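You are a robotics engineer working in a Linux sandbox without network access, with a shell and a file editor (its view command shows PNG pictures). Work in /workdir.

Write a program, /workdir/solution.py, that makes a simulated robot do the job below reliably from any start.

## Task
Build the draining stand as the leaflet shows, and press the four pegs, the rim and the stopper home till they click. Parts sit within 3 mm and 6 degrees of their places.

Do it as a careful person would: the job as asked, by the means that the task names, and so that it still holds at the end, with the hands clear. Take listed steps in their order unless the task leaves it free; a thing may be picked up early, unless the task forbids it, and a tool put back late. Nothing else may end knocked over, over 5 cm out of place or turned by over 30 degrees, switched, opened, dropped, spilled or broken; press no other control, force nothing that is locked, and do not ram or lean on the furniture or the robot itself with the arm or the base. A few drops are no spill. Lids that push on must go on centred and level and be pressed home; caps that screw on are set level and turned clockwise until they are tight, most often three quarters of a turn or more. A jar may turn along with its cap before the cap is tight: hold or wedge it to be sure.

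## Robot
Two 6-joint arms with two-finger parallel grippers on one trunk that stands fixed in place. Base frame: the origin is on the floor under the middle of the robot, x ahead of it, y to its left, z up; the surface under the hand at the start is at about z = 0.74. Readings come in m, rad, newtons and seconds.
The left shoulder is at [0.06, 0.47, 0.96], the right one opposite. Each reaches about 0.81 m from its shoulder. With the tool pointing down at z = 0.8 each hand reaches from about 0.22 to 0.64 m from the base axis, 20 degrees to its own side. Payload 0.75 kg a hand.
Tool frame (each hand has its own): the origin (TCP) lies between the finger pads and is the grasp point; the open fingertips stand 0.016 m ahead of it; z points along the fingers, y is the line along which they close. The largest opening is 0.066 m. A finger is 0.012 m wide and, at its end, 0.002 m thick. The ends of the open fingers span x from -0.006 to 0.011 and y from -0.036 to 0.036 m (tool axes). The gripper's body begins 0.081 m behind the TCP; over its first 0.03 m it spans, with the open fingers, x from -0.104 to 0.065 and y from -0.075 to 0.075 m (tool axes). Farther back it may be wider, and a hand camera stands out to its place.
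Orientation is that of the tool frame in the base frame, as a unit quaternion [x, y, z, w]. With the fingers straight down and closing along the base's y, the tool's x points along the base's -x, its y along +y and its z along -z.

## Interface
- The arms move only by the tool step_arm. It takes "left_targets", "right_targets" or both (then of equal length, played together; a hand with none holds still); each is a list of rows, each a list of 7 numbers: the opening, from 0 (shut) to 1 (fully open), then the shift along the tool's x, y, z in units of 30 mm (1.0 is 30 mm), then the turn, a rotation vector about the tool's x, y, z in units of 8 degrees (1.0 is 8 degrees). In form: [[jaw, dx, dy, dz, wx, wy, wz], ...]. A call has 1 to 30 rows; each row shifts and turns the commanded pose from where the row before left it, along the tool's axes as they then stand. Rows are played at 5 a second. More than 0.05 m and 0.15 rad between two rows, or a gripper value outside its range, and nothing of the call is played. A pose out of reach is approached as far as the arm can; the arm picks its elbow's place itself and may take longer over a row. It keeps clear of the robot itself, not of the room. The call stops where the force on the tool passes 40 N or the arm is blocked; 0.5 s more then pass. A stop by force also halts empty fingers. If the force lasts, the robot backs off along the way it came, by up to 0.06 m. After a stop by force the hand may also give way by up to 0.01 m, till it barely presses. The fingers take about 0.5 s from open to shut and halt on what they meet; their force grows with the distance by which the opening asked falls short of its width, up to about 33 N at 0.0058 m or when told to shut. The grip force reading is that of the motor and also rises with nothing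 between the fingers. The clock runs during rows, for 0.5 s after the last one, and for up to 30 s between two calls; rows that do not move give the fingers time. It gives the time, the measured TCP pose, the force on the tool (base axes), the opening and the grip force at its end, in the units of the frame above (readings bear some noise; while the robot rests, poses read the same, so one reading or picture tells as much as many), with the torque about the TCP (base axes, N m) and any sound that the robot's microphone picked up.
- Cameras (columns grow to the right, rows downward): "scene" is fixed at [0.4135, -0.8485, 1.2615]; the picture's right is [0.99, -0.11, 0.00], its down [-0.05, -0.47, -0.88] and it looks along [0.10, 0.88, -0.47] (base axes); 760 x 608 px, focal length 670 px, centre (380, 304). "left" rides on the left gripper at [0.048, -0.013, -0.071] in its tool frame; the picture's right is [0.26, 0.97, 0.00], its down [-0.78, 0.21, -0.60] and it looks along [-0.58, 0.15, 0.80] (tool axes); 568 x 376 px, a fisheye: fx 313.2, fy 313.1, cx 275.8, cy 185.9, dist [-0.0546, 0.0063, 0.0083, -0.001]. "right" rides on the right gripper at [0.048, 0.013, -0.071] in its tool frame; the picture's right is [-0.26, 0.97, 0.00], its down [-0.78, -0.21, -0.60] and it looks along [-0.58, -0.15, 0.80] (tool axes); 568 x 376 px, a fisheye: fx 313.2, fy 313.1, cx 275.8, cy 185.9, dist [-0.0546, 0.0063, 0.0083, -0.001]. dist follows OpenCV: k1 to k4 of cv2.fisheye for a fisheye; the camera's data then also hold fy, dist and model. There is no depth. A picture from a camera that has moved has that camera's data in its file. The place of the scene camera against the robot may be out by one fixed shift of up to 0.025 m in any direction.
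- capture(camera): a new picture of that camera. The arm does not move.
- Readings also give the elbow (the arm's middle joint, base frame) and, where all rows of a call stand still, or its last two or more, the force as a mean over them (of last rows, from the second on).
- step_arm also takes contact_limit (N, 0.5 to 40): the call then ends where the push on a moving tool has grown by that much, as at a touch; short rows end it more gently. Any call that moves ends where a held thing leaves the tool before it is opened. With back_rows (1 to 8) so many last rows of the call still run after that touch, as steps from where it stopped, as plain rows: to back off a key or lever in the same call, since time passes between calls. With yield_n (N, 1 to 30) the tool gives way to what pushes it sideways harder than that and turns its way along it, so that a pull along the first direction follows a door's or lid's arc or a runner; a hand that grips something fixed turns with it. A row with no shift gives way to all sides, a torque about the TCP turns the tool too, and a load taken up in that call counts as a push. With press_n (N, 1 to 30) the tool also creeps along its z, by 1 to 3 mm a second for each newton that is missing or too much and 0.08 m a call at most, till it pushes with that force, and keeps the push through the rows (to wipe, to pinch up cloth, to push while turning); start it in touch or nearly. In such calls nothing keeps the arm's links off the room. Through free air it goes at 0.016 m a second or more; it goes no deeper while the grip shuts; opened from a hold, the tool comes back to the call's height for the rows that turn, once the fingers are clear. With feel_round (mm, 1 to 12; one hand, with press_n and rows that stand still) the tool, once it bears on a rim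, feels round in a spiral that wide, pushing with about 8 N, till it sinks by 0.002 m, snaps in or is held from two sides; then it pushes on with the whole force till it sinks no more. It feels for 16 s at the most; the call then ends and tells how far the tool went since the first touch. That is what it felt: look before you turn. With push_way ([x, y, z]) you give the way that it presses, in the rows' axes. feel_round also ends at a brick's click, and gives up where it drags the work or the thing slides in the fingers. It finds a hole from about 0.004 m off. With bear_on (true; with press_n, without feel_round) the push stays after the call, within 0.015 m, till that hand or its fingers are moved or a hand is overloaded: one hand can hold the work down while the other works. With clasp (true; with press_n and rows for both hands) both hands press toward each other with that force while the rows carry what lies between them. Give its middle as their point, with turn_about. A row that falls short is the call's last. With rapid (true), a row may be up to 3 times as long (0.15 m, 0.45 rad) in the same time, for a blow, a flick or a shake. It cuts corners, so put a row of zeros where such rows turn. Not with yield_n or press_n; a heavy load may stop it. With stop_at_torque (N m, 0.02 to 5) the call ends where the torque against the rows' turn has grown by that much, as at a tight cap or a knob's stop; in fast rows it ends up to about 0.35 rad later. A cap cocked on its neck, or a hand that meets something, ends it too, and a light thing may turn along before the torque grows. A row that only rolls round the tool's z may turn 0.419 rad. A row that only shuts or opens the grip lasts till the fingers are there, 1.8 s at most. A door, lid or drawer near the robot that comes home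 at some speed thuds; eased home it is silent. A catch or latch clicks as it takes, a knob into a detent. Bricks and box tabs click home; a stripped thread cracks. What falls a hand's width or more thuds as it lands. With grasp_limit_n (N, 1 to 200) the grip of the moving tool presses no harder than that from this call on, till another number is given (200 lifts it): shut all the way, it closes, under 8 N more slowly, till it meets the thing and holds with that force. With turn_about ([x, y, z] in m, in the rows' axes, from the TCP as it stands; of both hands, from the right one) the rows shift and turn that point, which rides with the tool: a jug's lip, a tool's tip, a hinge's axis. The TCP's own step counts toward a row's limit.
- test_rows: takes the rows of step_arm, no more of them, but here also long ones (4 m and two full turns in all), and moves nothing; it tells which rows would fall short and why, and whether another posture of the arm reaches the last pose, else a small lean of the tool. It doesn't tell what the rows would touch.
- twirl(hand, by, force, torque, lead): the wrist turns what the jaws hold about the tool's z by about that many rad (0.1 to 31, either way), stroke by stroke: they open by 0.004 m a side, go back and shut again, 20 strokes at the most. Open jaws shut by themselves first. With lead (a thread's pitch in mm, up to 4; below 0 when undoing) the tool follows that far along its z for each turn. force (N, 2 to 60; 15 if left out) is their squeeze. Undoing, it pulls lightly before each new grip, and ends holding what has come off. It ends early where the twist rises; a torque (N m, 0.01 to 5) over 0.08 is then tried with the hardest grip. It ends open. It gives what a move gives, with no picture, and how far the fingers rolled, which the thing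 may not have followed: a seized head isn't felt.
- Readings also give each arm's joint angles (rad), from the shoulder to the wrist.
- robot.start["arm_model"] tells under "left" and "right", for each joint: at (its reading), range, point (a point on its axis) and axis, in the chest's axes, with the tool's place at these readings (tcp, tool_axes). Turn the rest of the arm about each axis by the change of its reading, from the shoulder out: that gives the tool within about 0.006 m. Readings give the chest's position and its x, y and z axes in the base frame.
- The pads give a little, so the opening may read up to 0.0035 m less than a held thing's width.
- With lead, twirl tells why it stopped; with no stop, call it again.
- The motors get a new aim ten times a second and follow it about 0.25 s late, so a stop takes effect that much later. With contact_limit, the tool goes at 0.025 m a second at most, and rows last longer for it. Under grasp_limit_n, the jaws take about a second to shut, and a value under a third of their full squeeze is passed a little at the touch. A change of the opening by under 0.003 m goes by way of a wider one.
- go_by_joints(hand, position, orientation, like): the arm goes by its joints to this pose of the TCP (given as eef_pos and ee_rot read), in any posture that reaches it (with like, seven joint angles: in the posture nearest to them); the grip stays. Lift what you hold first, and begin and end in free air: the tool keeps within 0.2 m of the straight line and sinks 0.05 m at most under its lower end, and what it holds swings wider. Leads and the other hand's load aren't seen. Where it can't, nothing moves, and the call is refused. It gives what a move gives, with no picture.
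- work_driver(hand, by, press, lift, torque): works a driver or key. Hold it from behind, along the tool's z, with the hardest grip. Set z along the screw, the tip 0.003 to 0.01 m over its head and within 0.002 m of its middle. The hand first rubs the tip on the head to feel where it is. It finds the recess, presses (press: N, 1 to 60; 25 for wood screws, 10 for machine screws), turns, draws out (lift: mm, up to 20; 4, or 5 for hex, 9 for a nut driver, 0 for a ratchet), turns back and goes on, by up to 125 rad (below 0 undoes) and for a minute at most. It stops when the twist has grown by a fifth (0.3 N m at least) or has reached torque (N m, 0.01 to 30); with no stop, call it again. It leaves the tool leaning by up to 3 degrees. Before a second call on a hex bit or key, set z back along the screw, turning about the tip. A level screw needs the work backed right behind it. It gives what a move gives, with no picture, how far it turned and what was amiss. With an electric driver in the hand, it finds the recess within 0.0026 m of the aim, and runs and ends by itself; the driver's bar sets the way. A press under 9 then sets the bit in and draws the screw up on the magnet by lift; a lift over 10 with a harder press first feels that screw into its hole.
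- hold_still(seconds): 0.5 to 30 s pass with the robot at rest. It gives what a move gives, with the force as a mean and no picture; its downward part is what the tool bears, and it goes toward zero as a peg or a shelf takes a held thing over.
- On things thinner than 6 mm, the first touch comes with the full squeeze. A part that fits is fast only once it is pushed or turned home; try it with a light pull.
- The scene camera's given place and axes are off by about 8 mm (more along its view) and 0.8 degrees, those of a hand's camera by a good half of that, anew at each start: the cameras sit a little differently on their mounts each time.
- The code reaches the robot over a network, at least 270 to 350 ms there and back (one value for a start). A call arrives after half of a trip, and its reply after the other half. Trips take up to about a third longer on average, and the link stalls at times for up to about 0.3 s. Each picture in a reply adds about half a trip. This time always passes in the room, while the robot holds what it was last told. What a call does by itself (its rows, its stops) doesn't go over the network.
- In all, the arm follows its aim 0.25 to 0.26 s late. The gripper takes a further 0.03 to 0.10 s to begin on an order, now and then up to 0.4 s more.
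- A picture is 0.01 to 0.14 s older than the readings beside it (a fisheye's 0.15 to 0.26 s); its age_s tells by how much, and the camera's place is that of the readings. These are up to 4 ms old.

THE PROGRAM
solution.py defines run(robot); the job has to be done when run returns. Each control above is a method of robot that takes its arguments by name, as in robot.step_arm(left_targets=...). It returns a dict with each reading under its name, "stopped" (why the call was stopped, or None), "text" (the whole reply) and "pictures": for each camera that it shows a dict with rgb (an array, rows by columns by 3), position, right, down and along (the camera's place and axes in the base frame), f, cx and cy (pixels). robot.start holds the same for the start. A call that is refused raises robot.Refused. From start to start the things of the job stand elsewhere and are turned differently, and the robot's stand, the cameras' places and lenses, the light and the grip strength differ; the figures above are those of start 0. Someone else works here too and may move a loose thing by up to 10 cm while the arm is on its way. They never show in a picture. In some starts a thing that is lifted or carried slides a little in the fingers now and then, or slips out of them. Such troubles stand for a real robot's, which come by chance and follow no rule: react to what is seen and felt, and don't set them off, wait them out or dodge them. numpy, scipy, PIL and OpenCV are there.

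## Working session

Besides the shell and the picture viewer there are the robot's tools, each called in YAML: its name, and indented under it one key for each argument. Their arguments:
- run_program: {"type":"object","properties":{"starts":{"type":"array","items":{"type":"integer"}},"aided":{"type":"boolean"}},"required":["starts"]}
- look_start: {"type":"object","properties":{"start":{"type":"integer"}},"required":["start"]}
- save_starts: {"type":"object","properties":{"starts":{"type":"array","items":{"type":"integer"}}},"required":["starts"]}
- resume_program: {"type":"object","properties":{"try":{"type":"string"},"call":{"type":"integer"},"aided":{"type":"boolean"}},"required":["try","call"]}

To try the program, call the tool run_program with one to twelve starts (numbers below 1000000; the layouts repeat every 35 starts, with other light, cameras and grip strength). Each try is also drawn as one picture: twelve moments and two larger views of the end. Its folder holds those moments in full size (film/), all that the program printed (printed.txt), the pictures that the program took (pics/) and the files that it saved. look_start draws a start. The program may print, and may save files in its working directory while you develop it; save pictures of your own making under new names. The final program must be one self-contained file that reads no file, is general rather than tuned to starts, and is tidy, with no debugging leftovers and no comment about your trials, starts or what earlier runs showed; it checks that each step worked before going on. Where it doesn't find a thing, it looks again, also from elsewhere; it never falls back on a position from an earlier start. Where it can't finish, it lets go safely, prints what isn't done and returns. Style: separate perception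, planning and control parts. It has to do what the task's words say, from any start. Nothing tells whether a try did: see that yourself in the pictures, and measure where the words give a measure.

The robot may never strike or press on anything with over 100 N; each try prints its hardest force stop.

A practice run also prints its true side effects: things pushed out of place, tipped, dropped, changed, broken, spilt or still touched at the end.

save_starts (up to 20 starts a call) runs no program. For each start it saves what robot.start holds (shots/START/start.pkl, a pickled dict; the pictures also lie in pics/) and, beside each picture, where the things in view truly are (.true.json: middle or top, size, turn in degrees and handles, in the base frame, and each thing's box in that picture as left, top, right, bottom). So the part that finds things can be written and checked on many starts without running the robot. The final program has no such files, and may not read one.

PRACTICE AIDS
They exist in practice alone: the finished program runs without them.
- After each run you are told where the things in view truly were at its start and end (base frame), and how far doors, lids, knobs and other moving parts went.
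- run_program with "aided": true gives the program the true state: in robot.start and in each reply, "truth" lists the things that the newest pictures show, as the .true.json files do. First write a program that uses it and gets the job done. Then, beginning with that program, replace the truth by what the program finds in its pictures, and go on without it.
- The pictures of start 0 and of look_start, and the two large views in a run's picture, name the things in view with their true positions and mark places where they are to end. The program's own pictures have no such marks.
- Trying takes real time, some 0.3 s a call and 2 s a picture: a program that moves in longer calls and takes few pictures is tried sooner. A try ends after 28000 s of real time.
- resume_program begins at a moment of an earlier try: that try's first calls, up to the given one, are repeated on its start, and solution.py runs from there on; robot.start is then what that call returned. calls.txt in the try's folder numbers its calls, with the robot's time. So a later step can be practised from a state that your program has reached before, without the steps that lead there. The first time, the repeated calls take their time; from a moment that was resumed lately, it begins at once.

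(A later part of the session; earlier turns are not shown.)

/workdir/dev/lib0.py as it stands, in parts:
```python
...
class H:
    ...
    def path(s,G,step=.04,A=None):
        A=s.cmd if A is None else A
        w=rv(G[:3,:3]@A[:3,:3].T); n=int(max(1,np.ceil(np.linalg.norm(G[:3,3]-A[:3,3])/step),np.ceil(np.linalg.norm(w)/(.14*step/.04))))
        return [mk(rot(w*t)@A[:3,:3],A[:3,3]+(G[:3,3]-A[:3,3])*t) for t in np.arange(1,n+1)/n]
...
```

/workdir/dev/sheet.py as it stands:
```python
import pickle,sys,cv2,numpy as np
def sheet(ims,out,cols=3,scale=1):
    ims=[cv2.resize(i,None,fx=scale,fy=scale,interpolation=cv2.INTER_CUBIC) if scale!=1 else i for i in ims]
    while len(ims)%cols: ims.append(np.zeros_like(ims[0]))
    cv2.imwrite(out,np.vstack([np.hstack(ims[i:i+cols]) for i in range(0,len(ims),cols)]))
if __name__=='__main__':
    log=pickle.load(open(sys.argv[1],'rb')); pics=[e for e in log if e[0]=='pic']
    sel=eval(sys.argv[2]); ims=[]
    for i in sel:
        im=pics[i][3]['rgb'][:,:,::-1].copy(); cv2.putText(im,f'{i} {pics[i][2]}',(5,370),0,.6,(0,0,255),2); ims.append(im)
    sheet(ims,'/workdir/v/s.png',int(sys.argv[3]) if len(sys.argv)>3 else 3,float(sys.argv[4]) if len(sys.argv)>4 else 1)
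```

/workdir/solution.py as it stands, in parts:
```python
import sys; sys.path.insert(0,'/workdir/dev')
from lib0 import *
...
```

View /workdir/v/s.png

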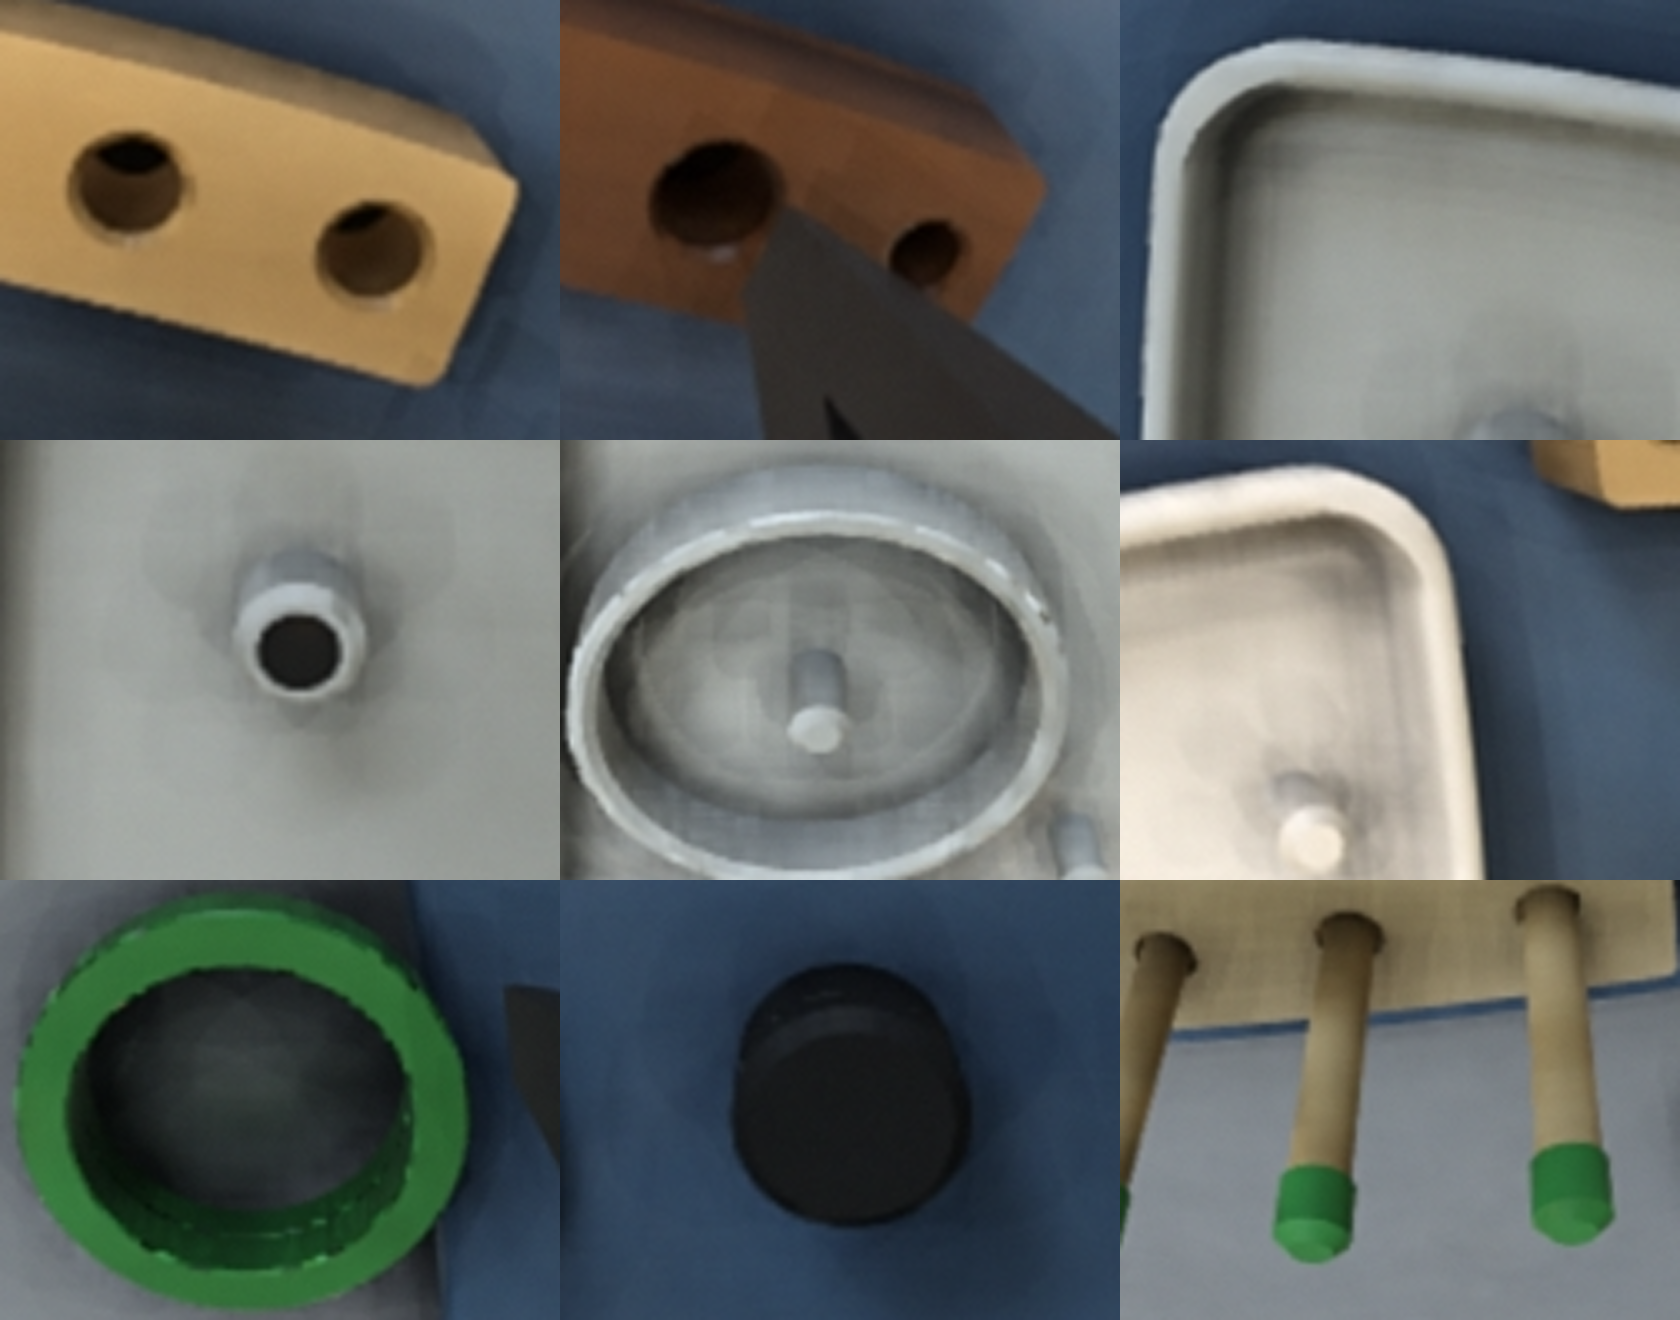

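View /workdir/v/s2.png

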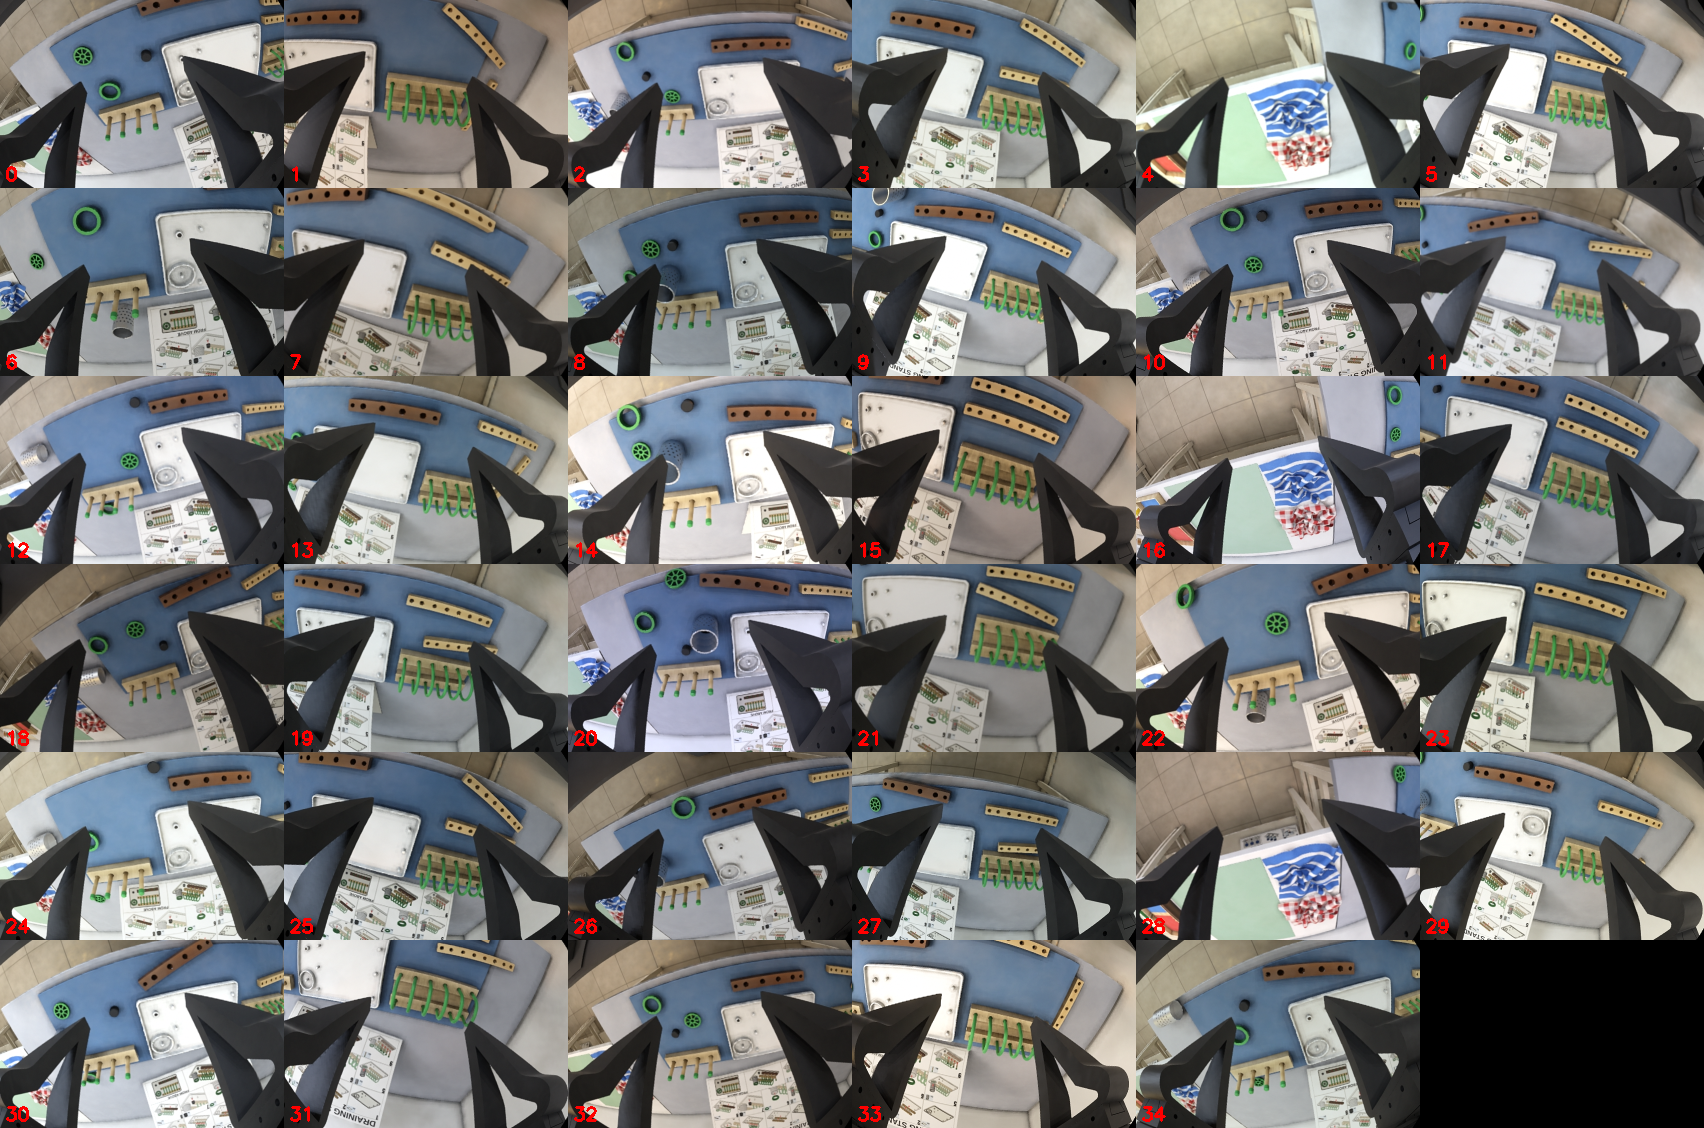

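```bash
cd /workdir; mkdir -p src; cat > src/a_geometry.py <<'E'
import itertools
from dataclasses import dataclass, field

import cv2
import numpy as np
from scipy.spatial.transform import Rotation

# ======================================================================================
# Geometry. Poses are 4 x 4 matrices in the base frame; lengths are in m, angles in rad.
# ======================================================================================

MM = 0.001
DEG = np.pi / 180
EX, EY, EZ = np.eye(3)


def unit(v):
    v = np.asarray(v, float)
    return v / np.maximum(np.linalg.norm(v, axis=-1, keepdims=True), 1e-12)


def norm(v):
    return float(np.linalg.norm(v))


def skew(v):
    return np.array([[0, -v[2], v[1]], [v[2], 0, -v[0]], [-v[1], v[0], 0]])


def turn(vector):
    """The rotation matrix of a rotation vector."""
    return cv2.Rodrigues(np.asarray(vector, float))[0]


def turn_of(rotation):
    """The rotation vector of a rotation matrix."""
    return Rotation.from_matrix(rotation).as_rotvec()


def turn_between(a, b):
    """The smallest rotation that takes direction a to direction b."""
    a, b = unit(a), unit(b)
    axis = np.cross(a, b)
    if norm(axis) < 1e-9:
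        axis = np.cross(a, EX if abs(a[0]) < 0.9 else EY)
    return turn(unit(axis) * np.arctan2(norm(np.cross(a, b)), a @ b))


def pose(position=(0, 0, 0), rotation=None):
    matrix = np.eye(4)
    matrix[:3, 3] = position
    if rotation is not None:
        matrix[:3, :3] = rotation
    return matrix


def flat_pose(x, y, z, yaw=0.0):
    return pose((x, y, z), turn(EZ * yaw))


def inverse(matrix):
    return pose(-matrix[:3, :3].T @ matrix[:3, 3], matrix[:3, :3].T)


def carry(matrix, points):
    return np.asarray(points) @ matrix[:3, :3].T + matrix[:3, 3]


def shifted(matrix, shift):
    return pose(matrix[:3, 3] + shift, matrix[:3, :3])


def nudged(matrix, step):
    """A pose shifted by step[:3] and turned about its own origin by step[3:] (outer axes)."""
    return pose(matrix[:3, 3] + step[:3], turn(step[3:]) @ matrix[:3, :3])


def difference(a, b):
    """The step that nudges pose b onto pose a."""
    return np.r_[a[:3, 3] - b[:3, 3], turn_of(a[:3, :3] @ b[:3, :3].T)]


def yaw_of(matrix):
    return float(np.arctan2(matrix[1, 0], matrix[0, 0]))


def angle_between(a, b):
    return float(np.arccos(np.clip(unit(a) @ unit(b), -1, 1)))


def wrap(angle, period=2 * np.pi):
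    return (angle + period / 2) % period - period / 2
E
cat > src/b_shapes.py <<'E'
from a_geometry import *  # DEV
# ======================================================================================
# Shapes: the edges that a thing shows to a camera, and the room that it takes up.
# ======================================================================================

GREEN, WOOD, BROWN, WHITE, BLACK, BLUE, STEEL = range(7)
OUTLINE, CREASE = range(2)      # a colour against any other; a bright face against a darker one


@dataclass
class Edges:
    """Samples of edges: place, tangent and the way to the side that has the colour (or is brighter)."""
    point: np.ndarray
    tangent: np.ndarray
    inward: np.ndarray
    colour: np.ndarray
    kind: np.ndarray
    weight: np.ndarray
    label: np.ndarray  # DEV

    @staticmethod
    def of(point, tangent, inward, colour, kind, weight=1.0, label=0):
        n = len(point)
        return Edges(point, np.broadcast_to(tangent, (n, 3)), np.broadcast_to(inward, (n, 3)),
                     np.full(n, colour), np.full(n, kind), np.full(n, weight), np.full(n, label))

    @staticmethod
    def join(pieces):
        return Edges(*(np.concatenate(column) for column in zip(*(vars(p).values() for p in pieces))))

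    def __getitem__(self, chosen):
        return Edges(*(column[chosen] for column in vars(self).values()))


def circle_plan(x, y, count):
    angle = (np.arange(count) + 0.5) * 2 * np.pi / count
    outward = np.c_[np.cos(angle), np.sin(angle), np.zeros(count)]
    return np.tile([x, y, 0.0], (count, 1)), outward


def rectangle_plan(x, y, half_x, half_y, spacing, radius=0.0):
    """Points round a rectangle with rounded corners, counter-clockwise, and their outward normals."""
    points, normals = [], []
    for quarter in range(4):
        spin = turn(EZ * quarter * np.pi / 2)
        a, b = (half_x, half_y) if quarter % 2 == 0 else (half_y, half_x)
        count = max(4, int(2 * (b - radius) / spacing))
        along = ((np.arange(count) + 0.5) / count * 2 - 1) * (b - radius)
        side = [(a, t, 0) for t in along]
        out = [EX] * count
        steps = int(np.ceil(2 * radius / spacing))
        for angle in (np.arange(steps) + 0.5) / max(steps, 1) * np.pi / 2:
            out.append((np.cos(angle), np.sin(angle), 0))
            side.append((a - radius + radius * out[-1][0], b - radius + radius * out[-1][1], 0))
        points.append(np.array(side) @ spin.T)
        normals.append(np.array(out) @ spin.T)
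    return np.vstack(points) + (x, y, 0), np.vstack(normals)


class Sweep:
    """A profile of (outward offset, height) corners, counter-clockwise, swept round a plan.

    creases maps a corner to the weight of its edge where both of its faces show.
    """

    def __init__(self, plan, profile, colour, creases=None, weight=1.0, outline=True, label=0):
        self.centre, self.outward = plan
        self.profile = np.array(profile, float) * MM
        self.colour, self.creases, self.weight, self.outline = colour, creases or {}, weight, outline
        self.label = label  # DEV
        self.tangent = np.cross(EZ, self.outward)
        self.rings = self.centre + self.profile[:, 0, None, None] * self.outward + self.profile[:, 1, None, None] * EZ
        step = unit(np.diff(self.profile, axis=0))
        self.along = step[:, 0, None, None] * self.outward + step[:, 1, None, None] * EZ
        self.normals = step[:, 1, None, None] * self.outward - step[:, 0, None, None] * EZ
        self.convex = step[:-1, 0] * step[1:, 1] - step[:-1, 1] * step[1:, 0] > 0
        self.brighter_after = step[1:, 0] < step[:-1, 0]
        self.round = bool(np.ptp(self.centre, axis=0).max() < 1e-9)

    def edges(self, eye):
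        facing = np.sum(unit(eye - self.rings[:-1]) * self.normals, axis=2)
        pieces = []
        for k in np.flatnonzero(self.convex) + 1:
            ring, before, after = self.rings[k], facing[k - 1], facing[k]
            rim = (before > 0) != (after > 0)
            if self.outline:
                inward = -(self.normals[k - 1] + self.normals[k])
                pieces.append(Edges.of(ring[rim], self.tangent[rim], inward[rim], self.colour, OUTLINE, self.weight, self.label + k))
            if k in self.creases:
                shown = (before > 0.12) & (after > 0.12)
                if not self.outline:
                    shown |= rim
                bright = self.along[k] if self.brighter_after[k - 1] else -self.along[k - 1]
                pieces.append(Edges.of(ring[shown], self.tangent[shown], bright[shown], self.colour, CREASE,
                                       self.creases[k], self.label + 50 + k))
        if self.round and self.outline:
            pieces += self.flanks(eye)
        return pieces

    def flanks(self, eye):
        """The straight outlines of the outer walls of a round thing."""
        offset = eye - self.centre[0]
        bearing, distance = np.arctan2(offset[1], offset[0]), max(norm(offset[:2]), 1e-9)
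        pieces = []
        for (r0, z0), (r1, z1) in zip(self.profile[:-1], self.profile[1:]):
            if z1 - z0 < 3 * MM:
                continue
            cosine = (r0 + (r1 - r0) * (offset[2] - z0) / (z1 - z0)) / distance
            if abs(cosine) > 0.98:
                continue
            count = max(3, int((z1 - z0) / (2 * MM)))
            t = ((np.arange(count) + 0.5) / count)[:, None]
            for side in (1, -1):
                out = turn(EZ * (bearing + side * np.arccos(cosine)))[:, 0]
                low, high = self.centre[0] + r0 * out + z0 * EZ, self.centre[0] + r1 * out + z1 * EZ
                pieces.append(Edges.of(low + t * (high - low), unit(high - low), -out, self.colour, OUTLINE, self.weight, self.label + 99))
        return pieces


class Hole:
    """The mouth of a dark hole in a level face."""

    def __init__(self, x, y, z, radius, colour, weight=1.0, label=0):
        centre, self.outward = circle_plan(x, y, 16)
        self.ring = centre + radius * self.outward + z * EZ
        self.colour, self.weight = colour, weight
        self.label = label  # DEV

    def edges(self, eye):
        if unit(eye - self.ring[0])[2] < 0.25:
            return []
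        return [Edges.of(self.ring, np.cross(EZ, self.outward), self.outward, self.colour, CREASE, self.weight, self.label)]


class Wire:
    """A round wire along a line of points."""

    def __init__(self, line, radius, colour):
        self.line, self.radius, self.colour = line, radius, colour
        self.tangent = unit(np.gradient(line, axis=0))

    def edges(self, eye):
        across = np.cross(self.tangent, unit(eye - self.line))
        clear = np.linalg.norm(across, axis=1) > 0.15
        across = unit(across[clear])
        return [Edges.of(self.line[clear] + side * self.radius * across, self.tangent[clear], -side * across,
                         self.colour, OUTLINE) for side in (1, -1)]


class Block:
    """A solid box with its faces along the axes."""

    def __init__(self, low, high):
        self.low, self.high = np.array(low, float), np.array(high, float)

    def cuts(self, eye, points, grown):
        way = points - eye
        way = np.where(np.abs(way) < 1e-9, 1e-9, way)
        a, b = (self.low - grown - eye) / way, (self.high + grown - eye) / way
        return np.maximum(np.minimum(a, b).max(axis=1), 0) < np.minimum(np.maximum(a, b).min(axis=1), 1)

    def distance(self, points):
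        beyond = np.maximum(self.low - points, points - self.high)
        return np.linalg.norm(np.maximum(beyond, 0), axis=-1) + np.minimum(beyond.max(axis=-1), 0)


class Tube:
    """A solid tube, or with no bore a rod, along z."""

    def __init__(self, x, y, bore, radius, low, high):
        self.centre, self.bore, self.radius, self.low, self.high = np.array([x, y]), bore, radius, low, high

    def cuts(self, eye, points, grown):
        way = points - eye
        rise = np.where(np.abs(way[:, 2]) < 1e-9, 1e-9, way[:, 2])
        a, b = (self.low - grown - eye[2]) / rise, (self.high + grown - eye[2]) / rise
        first, last = np.maximum(np.minimum(a, b), 0), np.minimum(np.maximum(a, b), 1)
        start, flat = eye[:2] - self.centre, way[:, :2]
        nearest = np.clip(-(flat @ start) / np.maximum(np.sum(flat ** 2, axis=1), 1e-12), first, last)
        off = [np.linalg.norm(start + t[:, None] * flat, axis=1) for t in (nearest, first, last)]
        return (first < last) & (off[0] < self.radius + grown) & (np.maximum(off[1], off[2]) > self.bore - grown)

    def distance(self, points):
        off = np.linalg.norm(points[..., :2] - self.centre, axis=-1)
        across = np.maximum(off - self.radius, self.bore - off) if self.bore else off - self.radius
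        along = np.maximum(self.low - points[..., 2], points[..., 2] - self.high)
        return np.hypot(np.maximum(across, 0), np.maximum(along, 0)) + np.minimum(np.maximum(across, along), 0)


class Beads:
    """A row of solid balls."""

    def __init__(self, centres, radius):
        self.centres, self.radius = centres, radius

    def cuts(self, eye, points, grown):
        way, to_balls = points - eye, self.centres - eye
        length2 = np.sum(way ** 2, axis=1)[:, None]
        dots = way @ to_balls.T
        t = np.clip(dots / length2, 0, 1)
        gap2 = np.sum(to_balls ** 2, axis=1) - 2 * t * dots + t * t * length2
        return gap2.min(axis=1) < (self.radius + grown) ** 2

    def distance(self, points):
        gap2 = np.sum(points ** 2, axis=-1)[..., None] - 2 * points @ self.centres.T + np.sum(self.centres ** 2, axis=1)
        return np.sqrt(np.maximum(gap2.min(axis=-1), 0)) - self.radius


class Shape:
    """A thing in its own frame: the origin is in the middle of its foot, z is up."""

    def __init__(self, name, drawing, solids, low, high, shading=()):
        self.name, self.drawing, self.solids = name, drawing, solids
        self.low, self.high = np.array(low, float), np.array(high, float)
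        self.middle = (self.low + self.high) / 2
        self.bounds = Block(self.low, self.high)

    def edges(self, eye):
        """The edges that show from a point in the thing's frame."""
        found = Edges.join([piece for element in self.drawing for piece in element.edges(eye)])
        return found[~self.hides(eye, found.point + 1.5 * MM * unit(eye - found.point), -0.6 * MM)]

    def hides(self, eye, points, grown):
        hidden = np.zeros(len(points), bool)
        near = np.flatnonzero(self.bounds.cuts(eye, points, grown))
        if len(near):
            for solid in self.solids:
                hidden[near] |= solid.cuts(eye, points[near], grown)
        return hidden

    def distance(self, points):
        return np.min([solid.distance(points) for solid in self.solids], axis=0)
E
cat > src/d_camera.py <<'E'
from b_shapes import *  # DEV
# ======================================================================================
# Perception, part 1: pictures, colours and edges.
# ======================================================================================


def ramp(value, low, high):
    return np.clip((value - low) / (high - low), 0, 1)


class Picture:
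    """One picture of a hand's camera, with its lens, its colour maps and the place of the camera."""

    def __init__(self, data):
        self.rgb = np.asarray(data["rgb"])
        self.focal = np.array([data["f"], data.get("fy", data["f"])])
        self.centre = np.array([data["cx"], data["cy"]]) - PIXEL_ORIGIN
        self.dist = np.array(data["dist"]) if "dist" in data else None
        axes = np.array([data["right"], data["down"], data["along"]]).T
        self.told = pose(data["position"], Rotation.from_matrix(axes).as_matrix())
        self.pose = self.told.copy()
        self.height, self.width = self.rgb.shape[:2]
        self.smooth = cv2.GaussianBlur(self.rgb.astype(np.float32), (0, 0), 0.7)
        self.blocked = np.zeros((self.height, self.width), np.uint8)
        self.colours = self.classify(np.zeros(2))

    def chroma(self):
        logs = np.log(cv2.GaussianBlur(self.smooth, (0, 0), 0.8) + 6)
        return logs[..., 0] - logs[..., 1], logs[..., 2] - logs[..., 1]

    def classify(self, cast):
        """How well each pixel fits each colour, from 0 to 1."""
        red, blue = self.chroma()
        red, blue = red - cast[0], blue - cast[1]
        bright = self.smooth.max(axis=2)
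        top = np.percentile(bright[::4, ::4], 75)
        grey = ramp(np.hypot(red, blue), 0.30, 0.18)
        maps = {
            GREEN: ramp(-np.maximum(red, blue), 0.12, 0.32),
            WOOD: ramp(red - blue, 0.22, 0.40) * ramp(red, -0.12, -0.02) * ramp(red, 0.55, 0.40),
            BROWN: ramp(red, 0.18, 0.34),
            WHITE: ramp(np.abs(red - blue), 0.42, 0.28) * ramp(np.abs(red + blue), 0.45, 0.3) * ramp(bright, 0.4 * top, 0.65 * top),
            BLACK: ramp(bright, 0.5 * top, 0.25 * top) * ramp(blue - red, 0.55, 0.3),
            BLUE: ramp(blue - red, 0.22, 0.42),
            STEEL: np.maximum(grey, 0.5),
        }
        return np.dstack([maps[c] for c in range(len(maps))]).astype(np.float32)

    def pixels(self, points):
        """Where points, given in the camera's frame, show."""
        if self.dist is None:
            return points[:, :2] / np.maximum(points[:, 2:], 1e-6) * self.focal + self.centre
        off = np.maximum(np.hypot(points[:, 0], points[:, 1]), 1e-12)
        angle = np.arctan2(off, points[:, 2])
        return points[:, :2] * (self.bend(angle) / off)[:, None] * self.focal + self.centre

    def bend(self, angle):
        square = np.minimum(angle, 1.4) ** 2
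        k = self.dist
        return angle * (1 + square * (k[0] + square * (k[1] + square * (k[2] + square * k[3]))))

    def project(self, points):
        return self.pixels(carry(inverse(self.pose), np.atleast_2d(points)))

    def sights(self, pixels):
        """The lines of sight of pixels, in the camera's frame."""
        flat = (np.atleast_2d(pixels) - self.centre) / self.focal
        if self.dist is None:
            return unit(np.c_[flat, np.ones(len(flat))])
        off = np.maximum(np.linalg.norm(flat, axis=1), 1e-9)
        table = np.linspace(0, 1.4, 400)
        angle = np.interp(off, self.bend(table), table)
        return np.c_[flat * (np.sin(angle) / off)[:, None], np.cos(angle)]

    def on_level(self, pixels, z):
        """Where the lines of sight of pixels meet the level plane at height z."""
        ways = self.sights(pixels) @ self.pose[:3, :3].T
        return self.pose[:3, 3] + ways * ((z - self.pose[2, 3]) / np.minimum(ways[:, 2], -1e-3))[:, None]

    def open_at(self, pixels, border=3):
        """Which pixels lie in the picture and not behind the fingers."""
        column, row = np.rint(np.clip(pixels, -1, 1e4)).astype(int).T
        inside = (column >= border) & (column < self.width - border) & (row >= border) & (row < self.height - border)
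        inside[inside] = self.blocked[row[inside], column[inside]] == 0
        return inside

    @staticmethod
    def sample(image, pixels):
        pixels = pixels.astype(np.float32)
        if pixels.ndim == 2:
            return Picture.sample(image, pixels[:, None])[:, 0]
        return cv2.remap(image, pixels, None, cv2.INTER_LINEAR, borderMode=cv2.BORDER_REPLICATE)

    def find_edges(self, pixels, normals, edges, reach):
        """Along each normal, the offset (px) of the best edge of the right kind, and its strength."""
        stride = 0.5 if reach <= 6 else 1.0
        side, half = int(2.5 / stride), int(1 / stride)
        offsets = np.arange(-int(reach / stride) - side - 1, int(reach / stride) + side + 2) * stride
        places = pixels[:, None] + offsets[None, :, None] * normals[:, None]
        along = normals[:, None, ::-1] * (1, -1)
        rgb = sum(self.sample(self.smooth, places + k * along) for k in (-1, 0, 1)) / 3
        own = np.zeros(places.shape[:2], np.float32)
        for colour in np.unique(edges.colour):
            rows = edges.colour == colour
            own[rows] = self.sample(np.ascontiguousarray(self.colours[..., colour]), places[rows])

        def at(values, shift):
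            return values[:, side + shift:len(offsets) - side + shift]

        fall = at(rgb, -half) - at(rgb, half)
        level = 25 + 0.5 * (at(rgb, -half) + at(rgb, half)).max(axis=2)
        brighter = fall.mean(axis=2) * 1.7
        bright_kind = (edges.kind == CREASE) | (edges.colour == WHITE) | (edges.colour == STEEL)
        steep = np.where(bright_kind[:, None], np.maximum(brighter, 0), np.linalg.norm(fall, axis=2))
        gate = at(own, -side) * np.where(bright_kind[:, None], 1, ramp(at(own, -side) - at(own, side), 0.1, 0.6))
        peak = (steep[:, 1:-1] >= steep[:, :-2]) & (steep[:, 1:-1] > steep[:, 2:])
        contrast = (steep / level)[:, 1:-1]
        strength = peak * gate[:, 1:-1] * ramp(contrast, 0.04, 0.2)
        centres = offsets[side + 1:-side - 1]
        best = np.argmax(strength * (0.5 + np.minimum(contrast, 0.8)) / (1 + (centres / reach) ** 2), axis=1)
        rows = np.arange(len(pixels))
        a, b, c = (steep[rows, best + k] for k in range(3))
        found = centres[best] + stride * 0.5 * (a - c) / np.minimum(a - 2 * b + c, -1e-6) * peak[rows, best]
        return found, strength[rows, best] * self.open_at(pixels + found[:, None] * normals, 2)


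PIXEL_ORIGIN = 0.5


@dataclass
class Trace:
    """The edges of one thing as they should show in one picture, and where they were found."""
    edges: Edges
    points: np.ndarray          # base frame
    pixels: np.ndarray
    normals: np.ndarray
    slope: np.ndarray           # px along the normal for each m that the point moves
    offset: np.ndarray = None
    strength: np.ndarray = None

    def agreement(self, within=1.2):
        """The share of the edges that were found where they should be."""
        weight = self.edges.weight
        return float(np.sum(weight * ramp(self.strength, 0.1, 0.5) * (np.abs(self.offset) < within)) / max(weight.sum(), 1e-9))


def trace(picture, shape, place, others=(), reach=None):
    """Lays a thing's edges over a picture; others are the (shape, pose) pairs that may hide it."""
    eye = picture.pose[:3, 3]
    edges = shape.edges(carry(inverse(place), eye))
    points = carry(place, edges.point)
    keep = picture.open_at(picture.project(points))
    for other, other_place in others:
        shown = np.flatnonzero(keep)
        if len(shown):
            back = inverse(other_place)
            drawn_in = points[shown] + 4 * MM * unit(eye - points[shown])
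            keep[shown] = ~other.hides(carry(back, eye), carry(back, drawn_in), 1 * MM)
    edges, points = edges[keep], points[keep]
    pixels = picture.project(points)
    jacobian = np.stack([(picture.project(points + 1e-5 * axis) - pixels) / 1e-5 for axis in np.eye(3)], axis=2)
    along = unit(np.einsum("nij,nj->ni", jacobian, edges.tangent @ place[:3, :3].T))
    normals = along[:, ::-1] * (1, -1)
    slope = np.einsum("ni,nij->nj", normals, jacobian)
    flip = np.where(np.sum(slope * (edges.inward @ place[:3, :3].T), axis=1) > 0, -1.0, 1.0)[:, None]
    result = Trace(edges, points, pixels, normals * flip, slope * flip, np.zeros(len(points)), np.zeros(len(points)))
    if reach and len(points):
        result.offset, result.strength = picture.find_edges(pixels, result.normals, edges, reach)
    return result
E
cat > src/c_parts.py <<'E'
from b_shapes import *  # DEV
def block_drawing(x, y, half_x, half_y, low, high, colour, spacing=2.5 * MM, weight=1.0, label=0):
    profile = [(-3, low / MM), (0, low / MM), (0, high / MM), (-3, high / MM)]
    return Sweep(rectangle_plan(x, y, half_x, half_y, spacing), profile, colour, {2: 0.6 * weight}, weight, label=label)
def make_bar(name, half_width, height, holes, colour):
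    drawing = [block_drawing(0, 0, 0.102, half_width, 0, height, colour)]
    drawing += [Hole(x, 0, height, radius, colour, label=100*(i+1)) for i,(x, radius) in enumerate(holes)]
    low, high = (-0.102, -half_width, 0), (0.102, half_width, height)
    return Shape(name, drawing, [Block(low, high)], low, high)
RAIL = make_bar("rail", 0.011, 0.018, [], WOOD)
BAR = make_bar("bar", 0.014, 0.020, [], BROWN)
def make_base():
    drawing=[Sweep(rectangle_plan(0,0,.145,.1,3*MM,.012),[(-5,0),(0,0),(0,20),(-1,22),(-4,22),(-5,20),(-5,5)],WHITE)]
    return Shape('base',drawing,[Block((-.143,-.098,0),(.143,.098,.005))],(-.145,-.1,0),(.145,.1,.022))
BASE=make_base()
E
cat > dev/vis.py <<'E'
import sys; sys.path[:0]=['/workdir/src','/workdir/dev']
import pickle
from d_camera import *
from c_parts import *
from sheet import sheet
np.set_printoptions(precision=2,suppress=True,linewidth=200)
def load(run):
    log=pickle.load(open(f'/workdir/runs/{run}/log.pkl','rb')); return [e for e in log if e[0]=='pic']
def darkmask(p):
    v=p.smooth.max(2); r,b=p.chroma()
    m=((v<75)&(np.abs(b-r)<.35)).astype(np.uint8); m=cv2.morphologyEx(m,cv2.MORPH_OPEN,np.ones((3,3)))
    n,l,st,_=cv2.connectedComponentsWithStats(m); out=np.zeros_like(m)
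    for i in range(1,n):
        if st[i,4]>3000: out[l==i]=1
    p.blocked=cv2.dilate(out,np.ones((9,9)))
def draw(p,traces,s=2,extra=None):
    im=cv2.resize(p.rgb[:,:,::-1],None,fx=s,fy=s,interpolation=cv2.INTER_CUBIC)
    for t in traces:
        for u,o,st in zip(t.pixels,t.offset,t.strength):
            c=(0,255,255) if (st>.2 and abs(o)<1.2) else (0,0,255)
            cv2.circle(im,tuple(np.rint(((u+.5)*s-.5)*8).astype(int)),max(4,int(3*s)),c,-1,cv2.LINE_AA,3)
    return im
def fitcam(p,bodies,reaches=(30,20,12,8,5,3,2,2),sig=(.01,.06)):
    P0=p.pose.copy()
    for reach in reaches:
        tr=[trace(p,s,T,[b for j,b in enumerate(bodies) if j!=i],reach) for i,(s,T) in enumerate(bodies)]
        J=np.vstack([-np.c_[t.slope,np.cross(t.points-p.pose[:3,3],t.slope)] for t in tr]); r=np.concatenate([t.offset for t in tr]); w0=np.concatenate([t.strength*t.edges.weight for t in tr])
        W=np.diag(1/np.repeat(sig,3)**2); d0=difference(p.pose,P0); x=np.zeros(6)
        for k,c in enumerate((reach,reach/2,reach/3,reach/4,reach/4)):
            w=w0/(1+((r-J@x)/max(c,.6))**2)**2/max(1,reach/3)**2
            x=np.linalg.solve(J.T@(J*w[:,None])+W,J.T@(w*r)-W@d0)
        p.pose=nudged(p.pose,x)
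    return [trace(p,s,T,[b for j,b in enumerate(bodies) if j!=i],2) for i,(s,T) in enumerate(bodies)]
E
cat > dev/g1.py <<'E'
from vis import *
pics=load('005_start8')
B=[(BASE,flat_pose(.525,.015,.752,-np.pi/2)),(RAIL,flat_pose(.365,.28,.752,-np.pi/2)),(RAIL,flat_pose(.42,.28,.752,-np.pi/2)),(BAR,flat_pose(.37,.015,.752,-np.pi/2))]
ims=[]; poses={}
for i,e in enumerate(pics):
    p=Picture(e[3]); darkmask(p)
    tr=fitcam(p,B); d=difference(p.pose,p.told)
    print(i,e[2],d[:3]*1000,d[3:]/DEG,[(len(t.offset),round(t.agreement(),2)) for t in tr])
    if i in(0,3,6,14,17,18): ims.append(draw(p,tr,1.4))
    poses[i]=p.pose
pickle.dump(poses,open('/workdir/dev/poses5.pkl','wb'))
sheet(ims,'/workdir/v/s.png',2)
E
cd dev; time python3 g1.py
```

```text
0 rails high [-5.63 -6.87  6.  ] [ 0.1  -0.5   0.48] [(135, 0.04), (177, 0.94), (259, 0.99), (74, 0.86)]
1 rails low [-7.16 -1.79  3.58] [-0.86 -0.95  0.25] [(38, 0.0), (227, 1.0), (121, 1.0), (37, 0.42)]
2 rails end [-6.61 -1.23  3.4 ] [-0.51 -1.05  0.24] [(0, 0.0), (180, 0.99), (93, 1.0), (0, 0.0)]
3 rails along [-2.48  2.89  2.61] [-0.89 -1.35  0.36] [(246, 0.16), (46, 1.0), (172, 1.0), (195, 0.82)]
4 hoops [12.95  7.84  9.61] [-3.01  4.83  0.13] [(116, 0.64), (52, 0.13), (178, 0.95), (0, 0.0)]
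5 hoops2 [-4.9  13.17  9.84] [-3.92  0.25 -0.19] [(294, 0.48), (81, 0.46), (178, 0.94), (0, 0.0)]
6 hoops side [-9.97 -4.77  6.68] [-0.91 -1.77  0.32] [(117, 0.97), (129, 0.97), (84, 1.0), (33, 0.77)]
7 base high [-4.53 -2.12  9.94] [-0.44 -0.26  0.7 ] [(291, 0.69), (0, 0.0), (61, 0.97), (89, 0.73)]
8 base studs [-6.15 -1.59  9.4 ] [-0.58 -0.31  0.89] [(263, 0.56), (0, 0.0), (41, 0.91), (66, 0.27)]
9 base studs2 [-0.13 -1.14  2.63] [-1.43 -0.65 -0.5 ] [(62, 1.0), (0, 0.0), (0, 0.0), (0, 0.0)]
10 bar [-4.61 -1.75 -7.2 ] [ 1.5  -0.96  1.34] [(140, 0.45), (105, 0.92), (44, 0.73), (187, 0.31)]
11 bar2 [-4.91 -2.71  9.53] [-0.26 -0.32  0.57] [(263, 0.35), (0, 0.0), (0, 0.0), (164, 0.93)]
12 leaflet [ 0.13 -1.56 -1.97] [-0.46  0.3   0.17] [(29, 1.0), (0, 0.0), (0, 0.0), (0, 0.0)]
13 leaflet2 [0. 0. 0.] [0. 0. 0.] [(0, 0.0), (0, 0.0), (0, 0.0), (0, 0.0)]
14 left high [36.85 10.91 10.06] [-3.11  7.3   0.15] [(187, 0.81), (104, 1.0), (178, 0.81), (18, 1.0)]
15 left shut [-11.42  -0.69   4.56] [-0.8  -1.73  0.3 ] [(289, 0.39), (107, 1.0), (259, 0.76), (70, 1.0)]
16 left half [-2.97  5.55  6.74] [-1.89 -0.12  0.14] [(243, 0.32), (107, 1.0), (259, 0.72), (74, 0.98)]
17 right high [54.14 -7.71 14.61] [-1.06 10.52  2.94] [(220, 0.89), (0, 0.0), (0, 0.0), (98, 0.67)]
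18 base high [ 4.13 -6.25 -0.2 ] [-1.33  0.6   2.89] [(309, 0.89), (67, 0.55), (38, 0.96), (122, 0.34)]
19 spout [13.66 -3.32 18.31] [-1.48  5.24  2.96] [(307, 0.85), (0, 0.0), (0, 0.0), (62, 0.0)]
20 cup [ 2.74 -5.14  1.49] [-2.2   0.12  2.88] [(75, 1.0), (0, 0.0), (0, 0.0), (0, 0.0)]
21 via [21.65 -2.97 22.5 ] [-1.23  6.49  2.9 ] [(288, 0.91), (0, 0.0), (0, 0.0), (0, 0.0)]
22 pegs [-5.57 32.78 21.95] [-12.94   1.54   2.69] [(112, 0.75), (0, 0.0), (0, 0.0), (0, 0.0)]
23 sleeve [  5.2  -11.3    6.65] [-1.52  1.84  3.18] [(101, 0.53), (0, 0.0), (0, 0.0), (40, 0.4)]
24 grid [ 0.   -0.55 -0.91] [-0.44 -0.42  0.25] [(28, 0.39), (0, 0.0), (0, 0.0), (0, 0.0)]
25 stopper [-4.57 -8.97  3.78] [-2.12  0.94  2.45] [(18, 1.0), (0, 0.0), (0, 0.0), (12, 0.57)]
26 via [0. 0. 0.] [0. 0. 0.] [(0, 0.0), (0, 0.0), (0, 0.0), (0, 0.0)]
27 rim [0. 0. 0.] [0. 0. 0.] [(0, 0.0), (0, 0.0), (0, 0.0), (0, 0.0)]
28 rim2 [0. 0. 0.] [0. 0. 0.] [(0, 0.0), (0, 0.0), (0, 0.0), (0, 0.0)]
29 up [-3.34  0.28 -3.5 ] [-1.05  1.77  1.99] [(95, 0.59), (0, 0.0), (0, 0.0), (0, 0.0)]
30 sleeve top [ 0.   -0.57  3.11] [-0.62  2.02 -3.4 ] [(63, 0.21), (0, 0.0), (0, 0.0), (0, 0.0)]
real	0m3.371s
user	0m2.989s
sys	0m0.330s
```

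View /workdir/v/s.png

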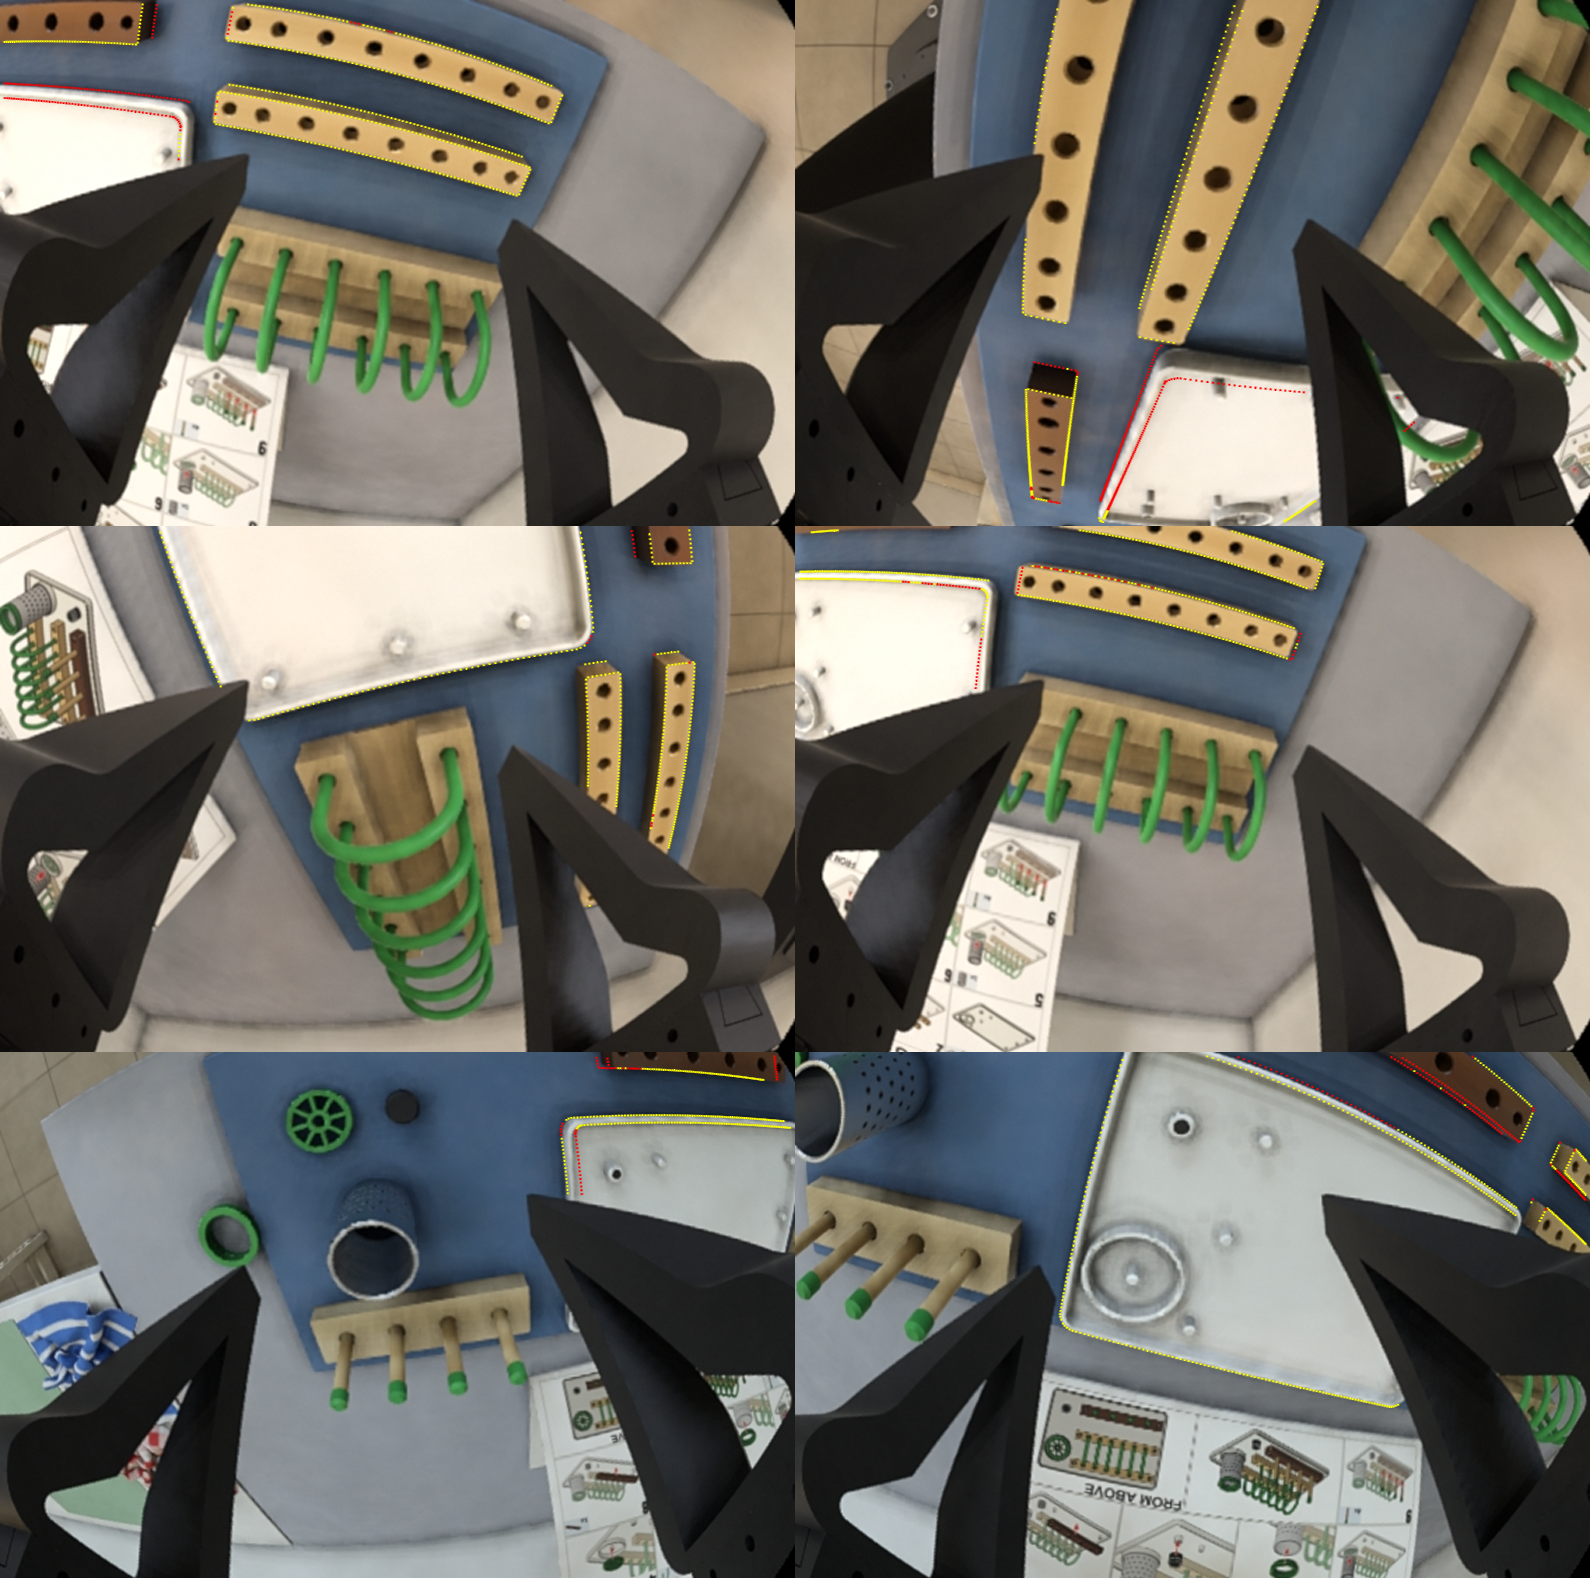

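```bash
cd /workdir/dev; cat > g2.py <<'E'
from vis import *
pics=load('005_start8')
def mk(h):
    drawing=[Sweep(rectangle_plan(0,0,.145,.1,3*MM,.012),[(-5,0),(0,0),(0,h-1.5),(-1,h),(-4,h)],WHITE)]
    return Shape('base',drawing,[Block((-.143,-.098,0),(.143,.098,h/1000-.001))],(-.145,-.1,0),(.145,.1,.022))
for h in (10,12,14,16,18):
    B=[(mk(h),flat_pose(.525,.015,.752,-np.pi/2)),(RAIL,flat_pose(.365,.28,.752,-np.pi/2)),(RAIL,flat_pose(.42,.28,.752,-np.pi/2)),(BAR,flat_pose(.37,.015,.752,-np.pi/2))]
    out=[]
    for i in (0,3,5,6,7,11,14,18):
        p=Picture(pics[i][3]); darkmask(p); tr=fitcam(p,B,sig=(.006,.04)); out.append(round(sum(t.agreement(.7)*len(t.offset) for t in tr)/sum(len(t.offset) for t in tr),2))
    print(h,out)
E
python3 g2.py
```

```text
10 [0.79, 0.73, 0.78, 0.78, 0.86, 0.47, 0.84, 0.72]
12 [0.79, 0.77, 0.78, 0.78, 0.82, 0.61, 0.84, 0.73]
14 [0.79, 0.77, 0.78, 0.81, 0.74, 0.72, 0.84, 0.74]
16 [0.79, 0.78, 0.78, 0.86, 0.82, 0.66, 0.84, 0.74]
18 [0.79, 0.77, 0.74, 0.94, 0.84, 0.61, 0.84, 0.75]
```

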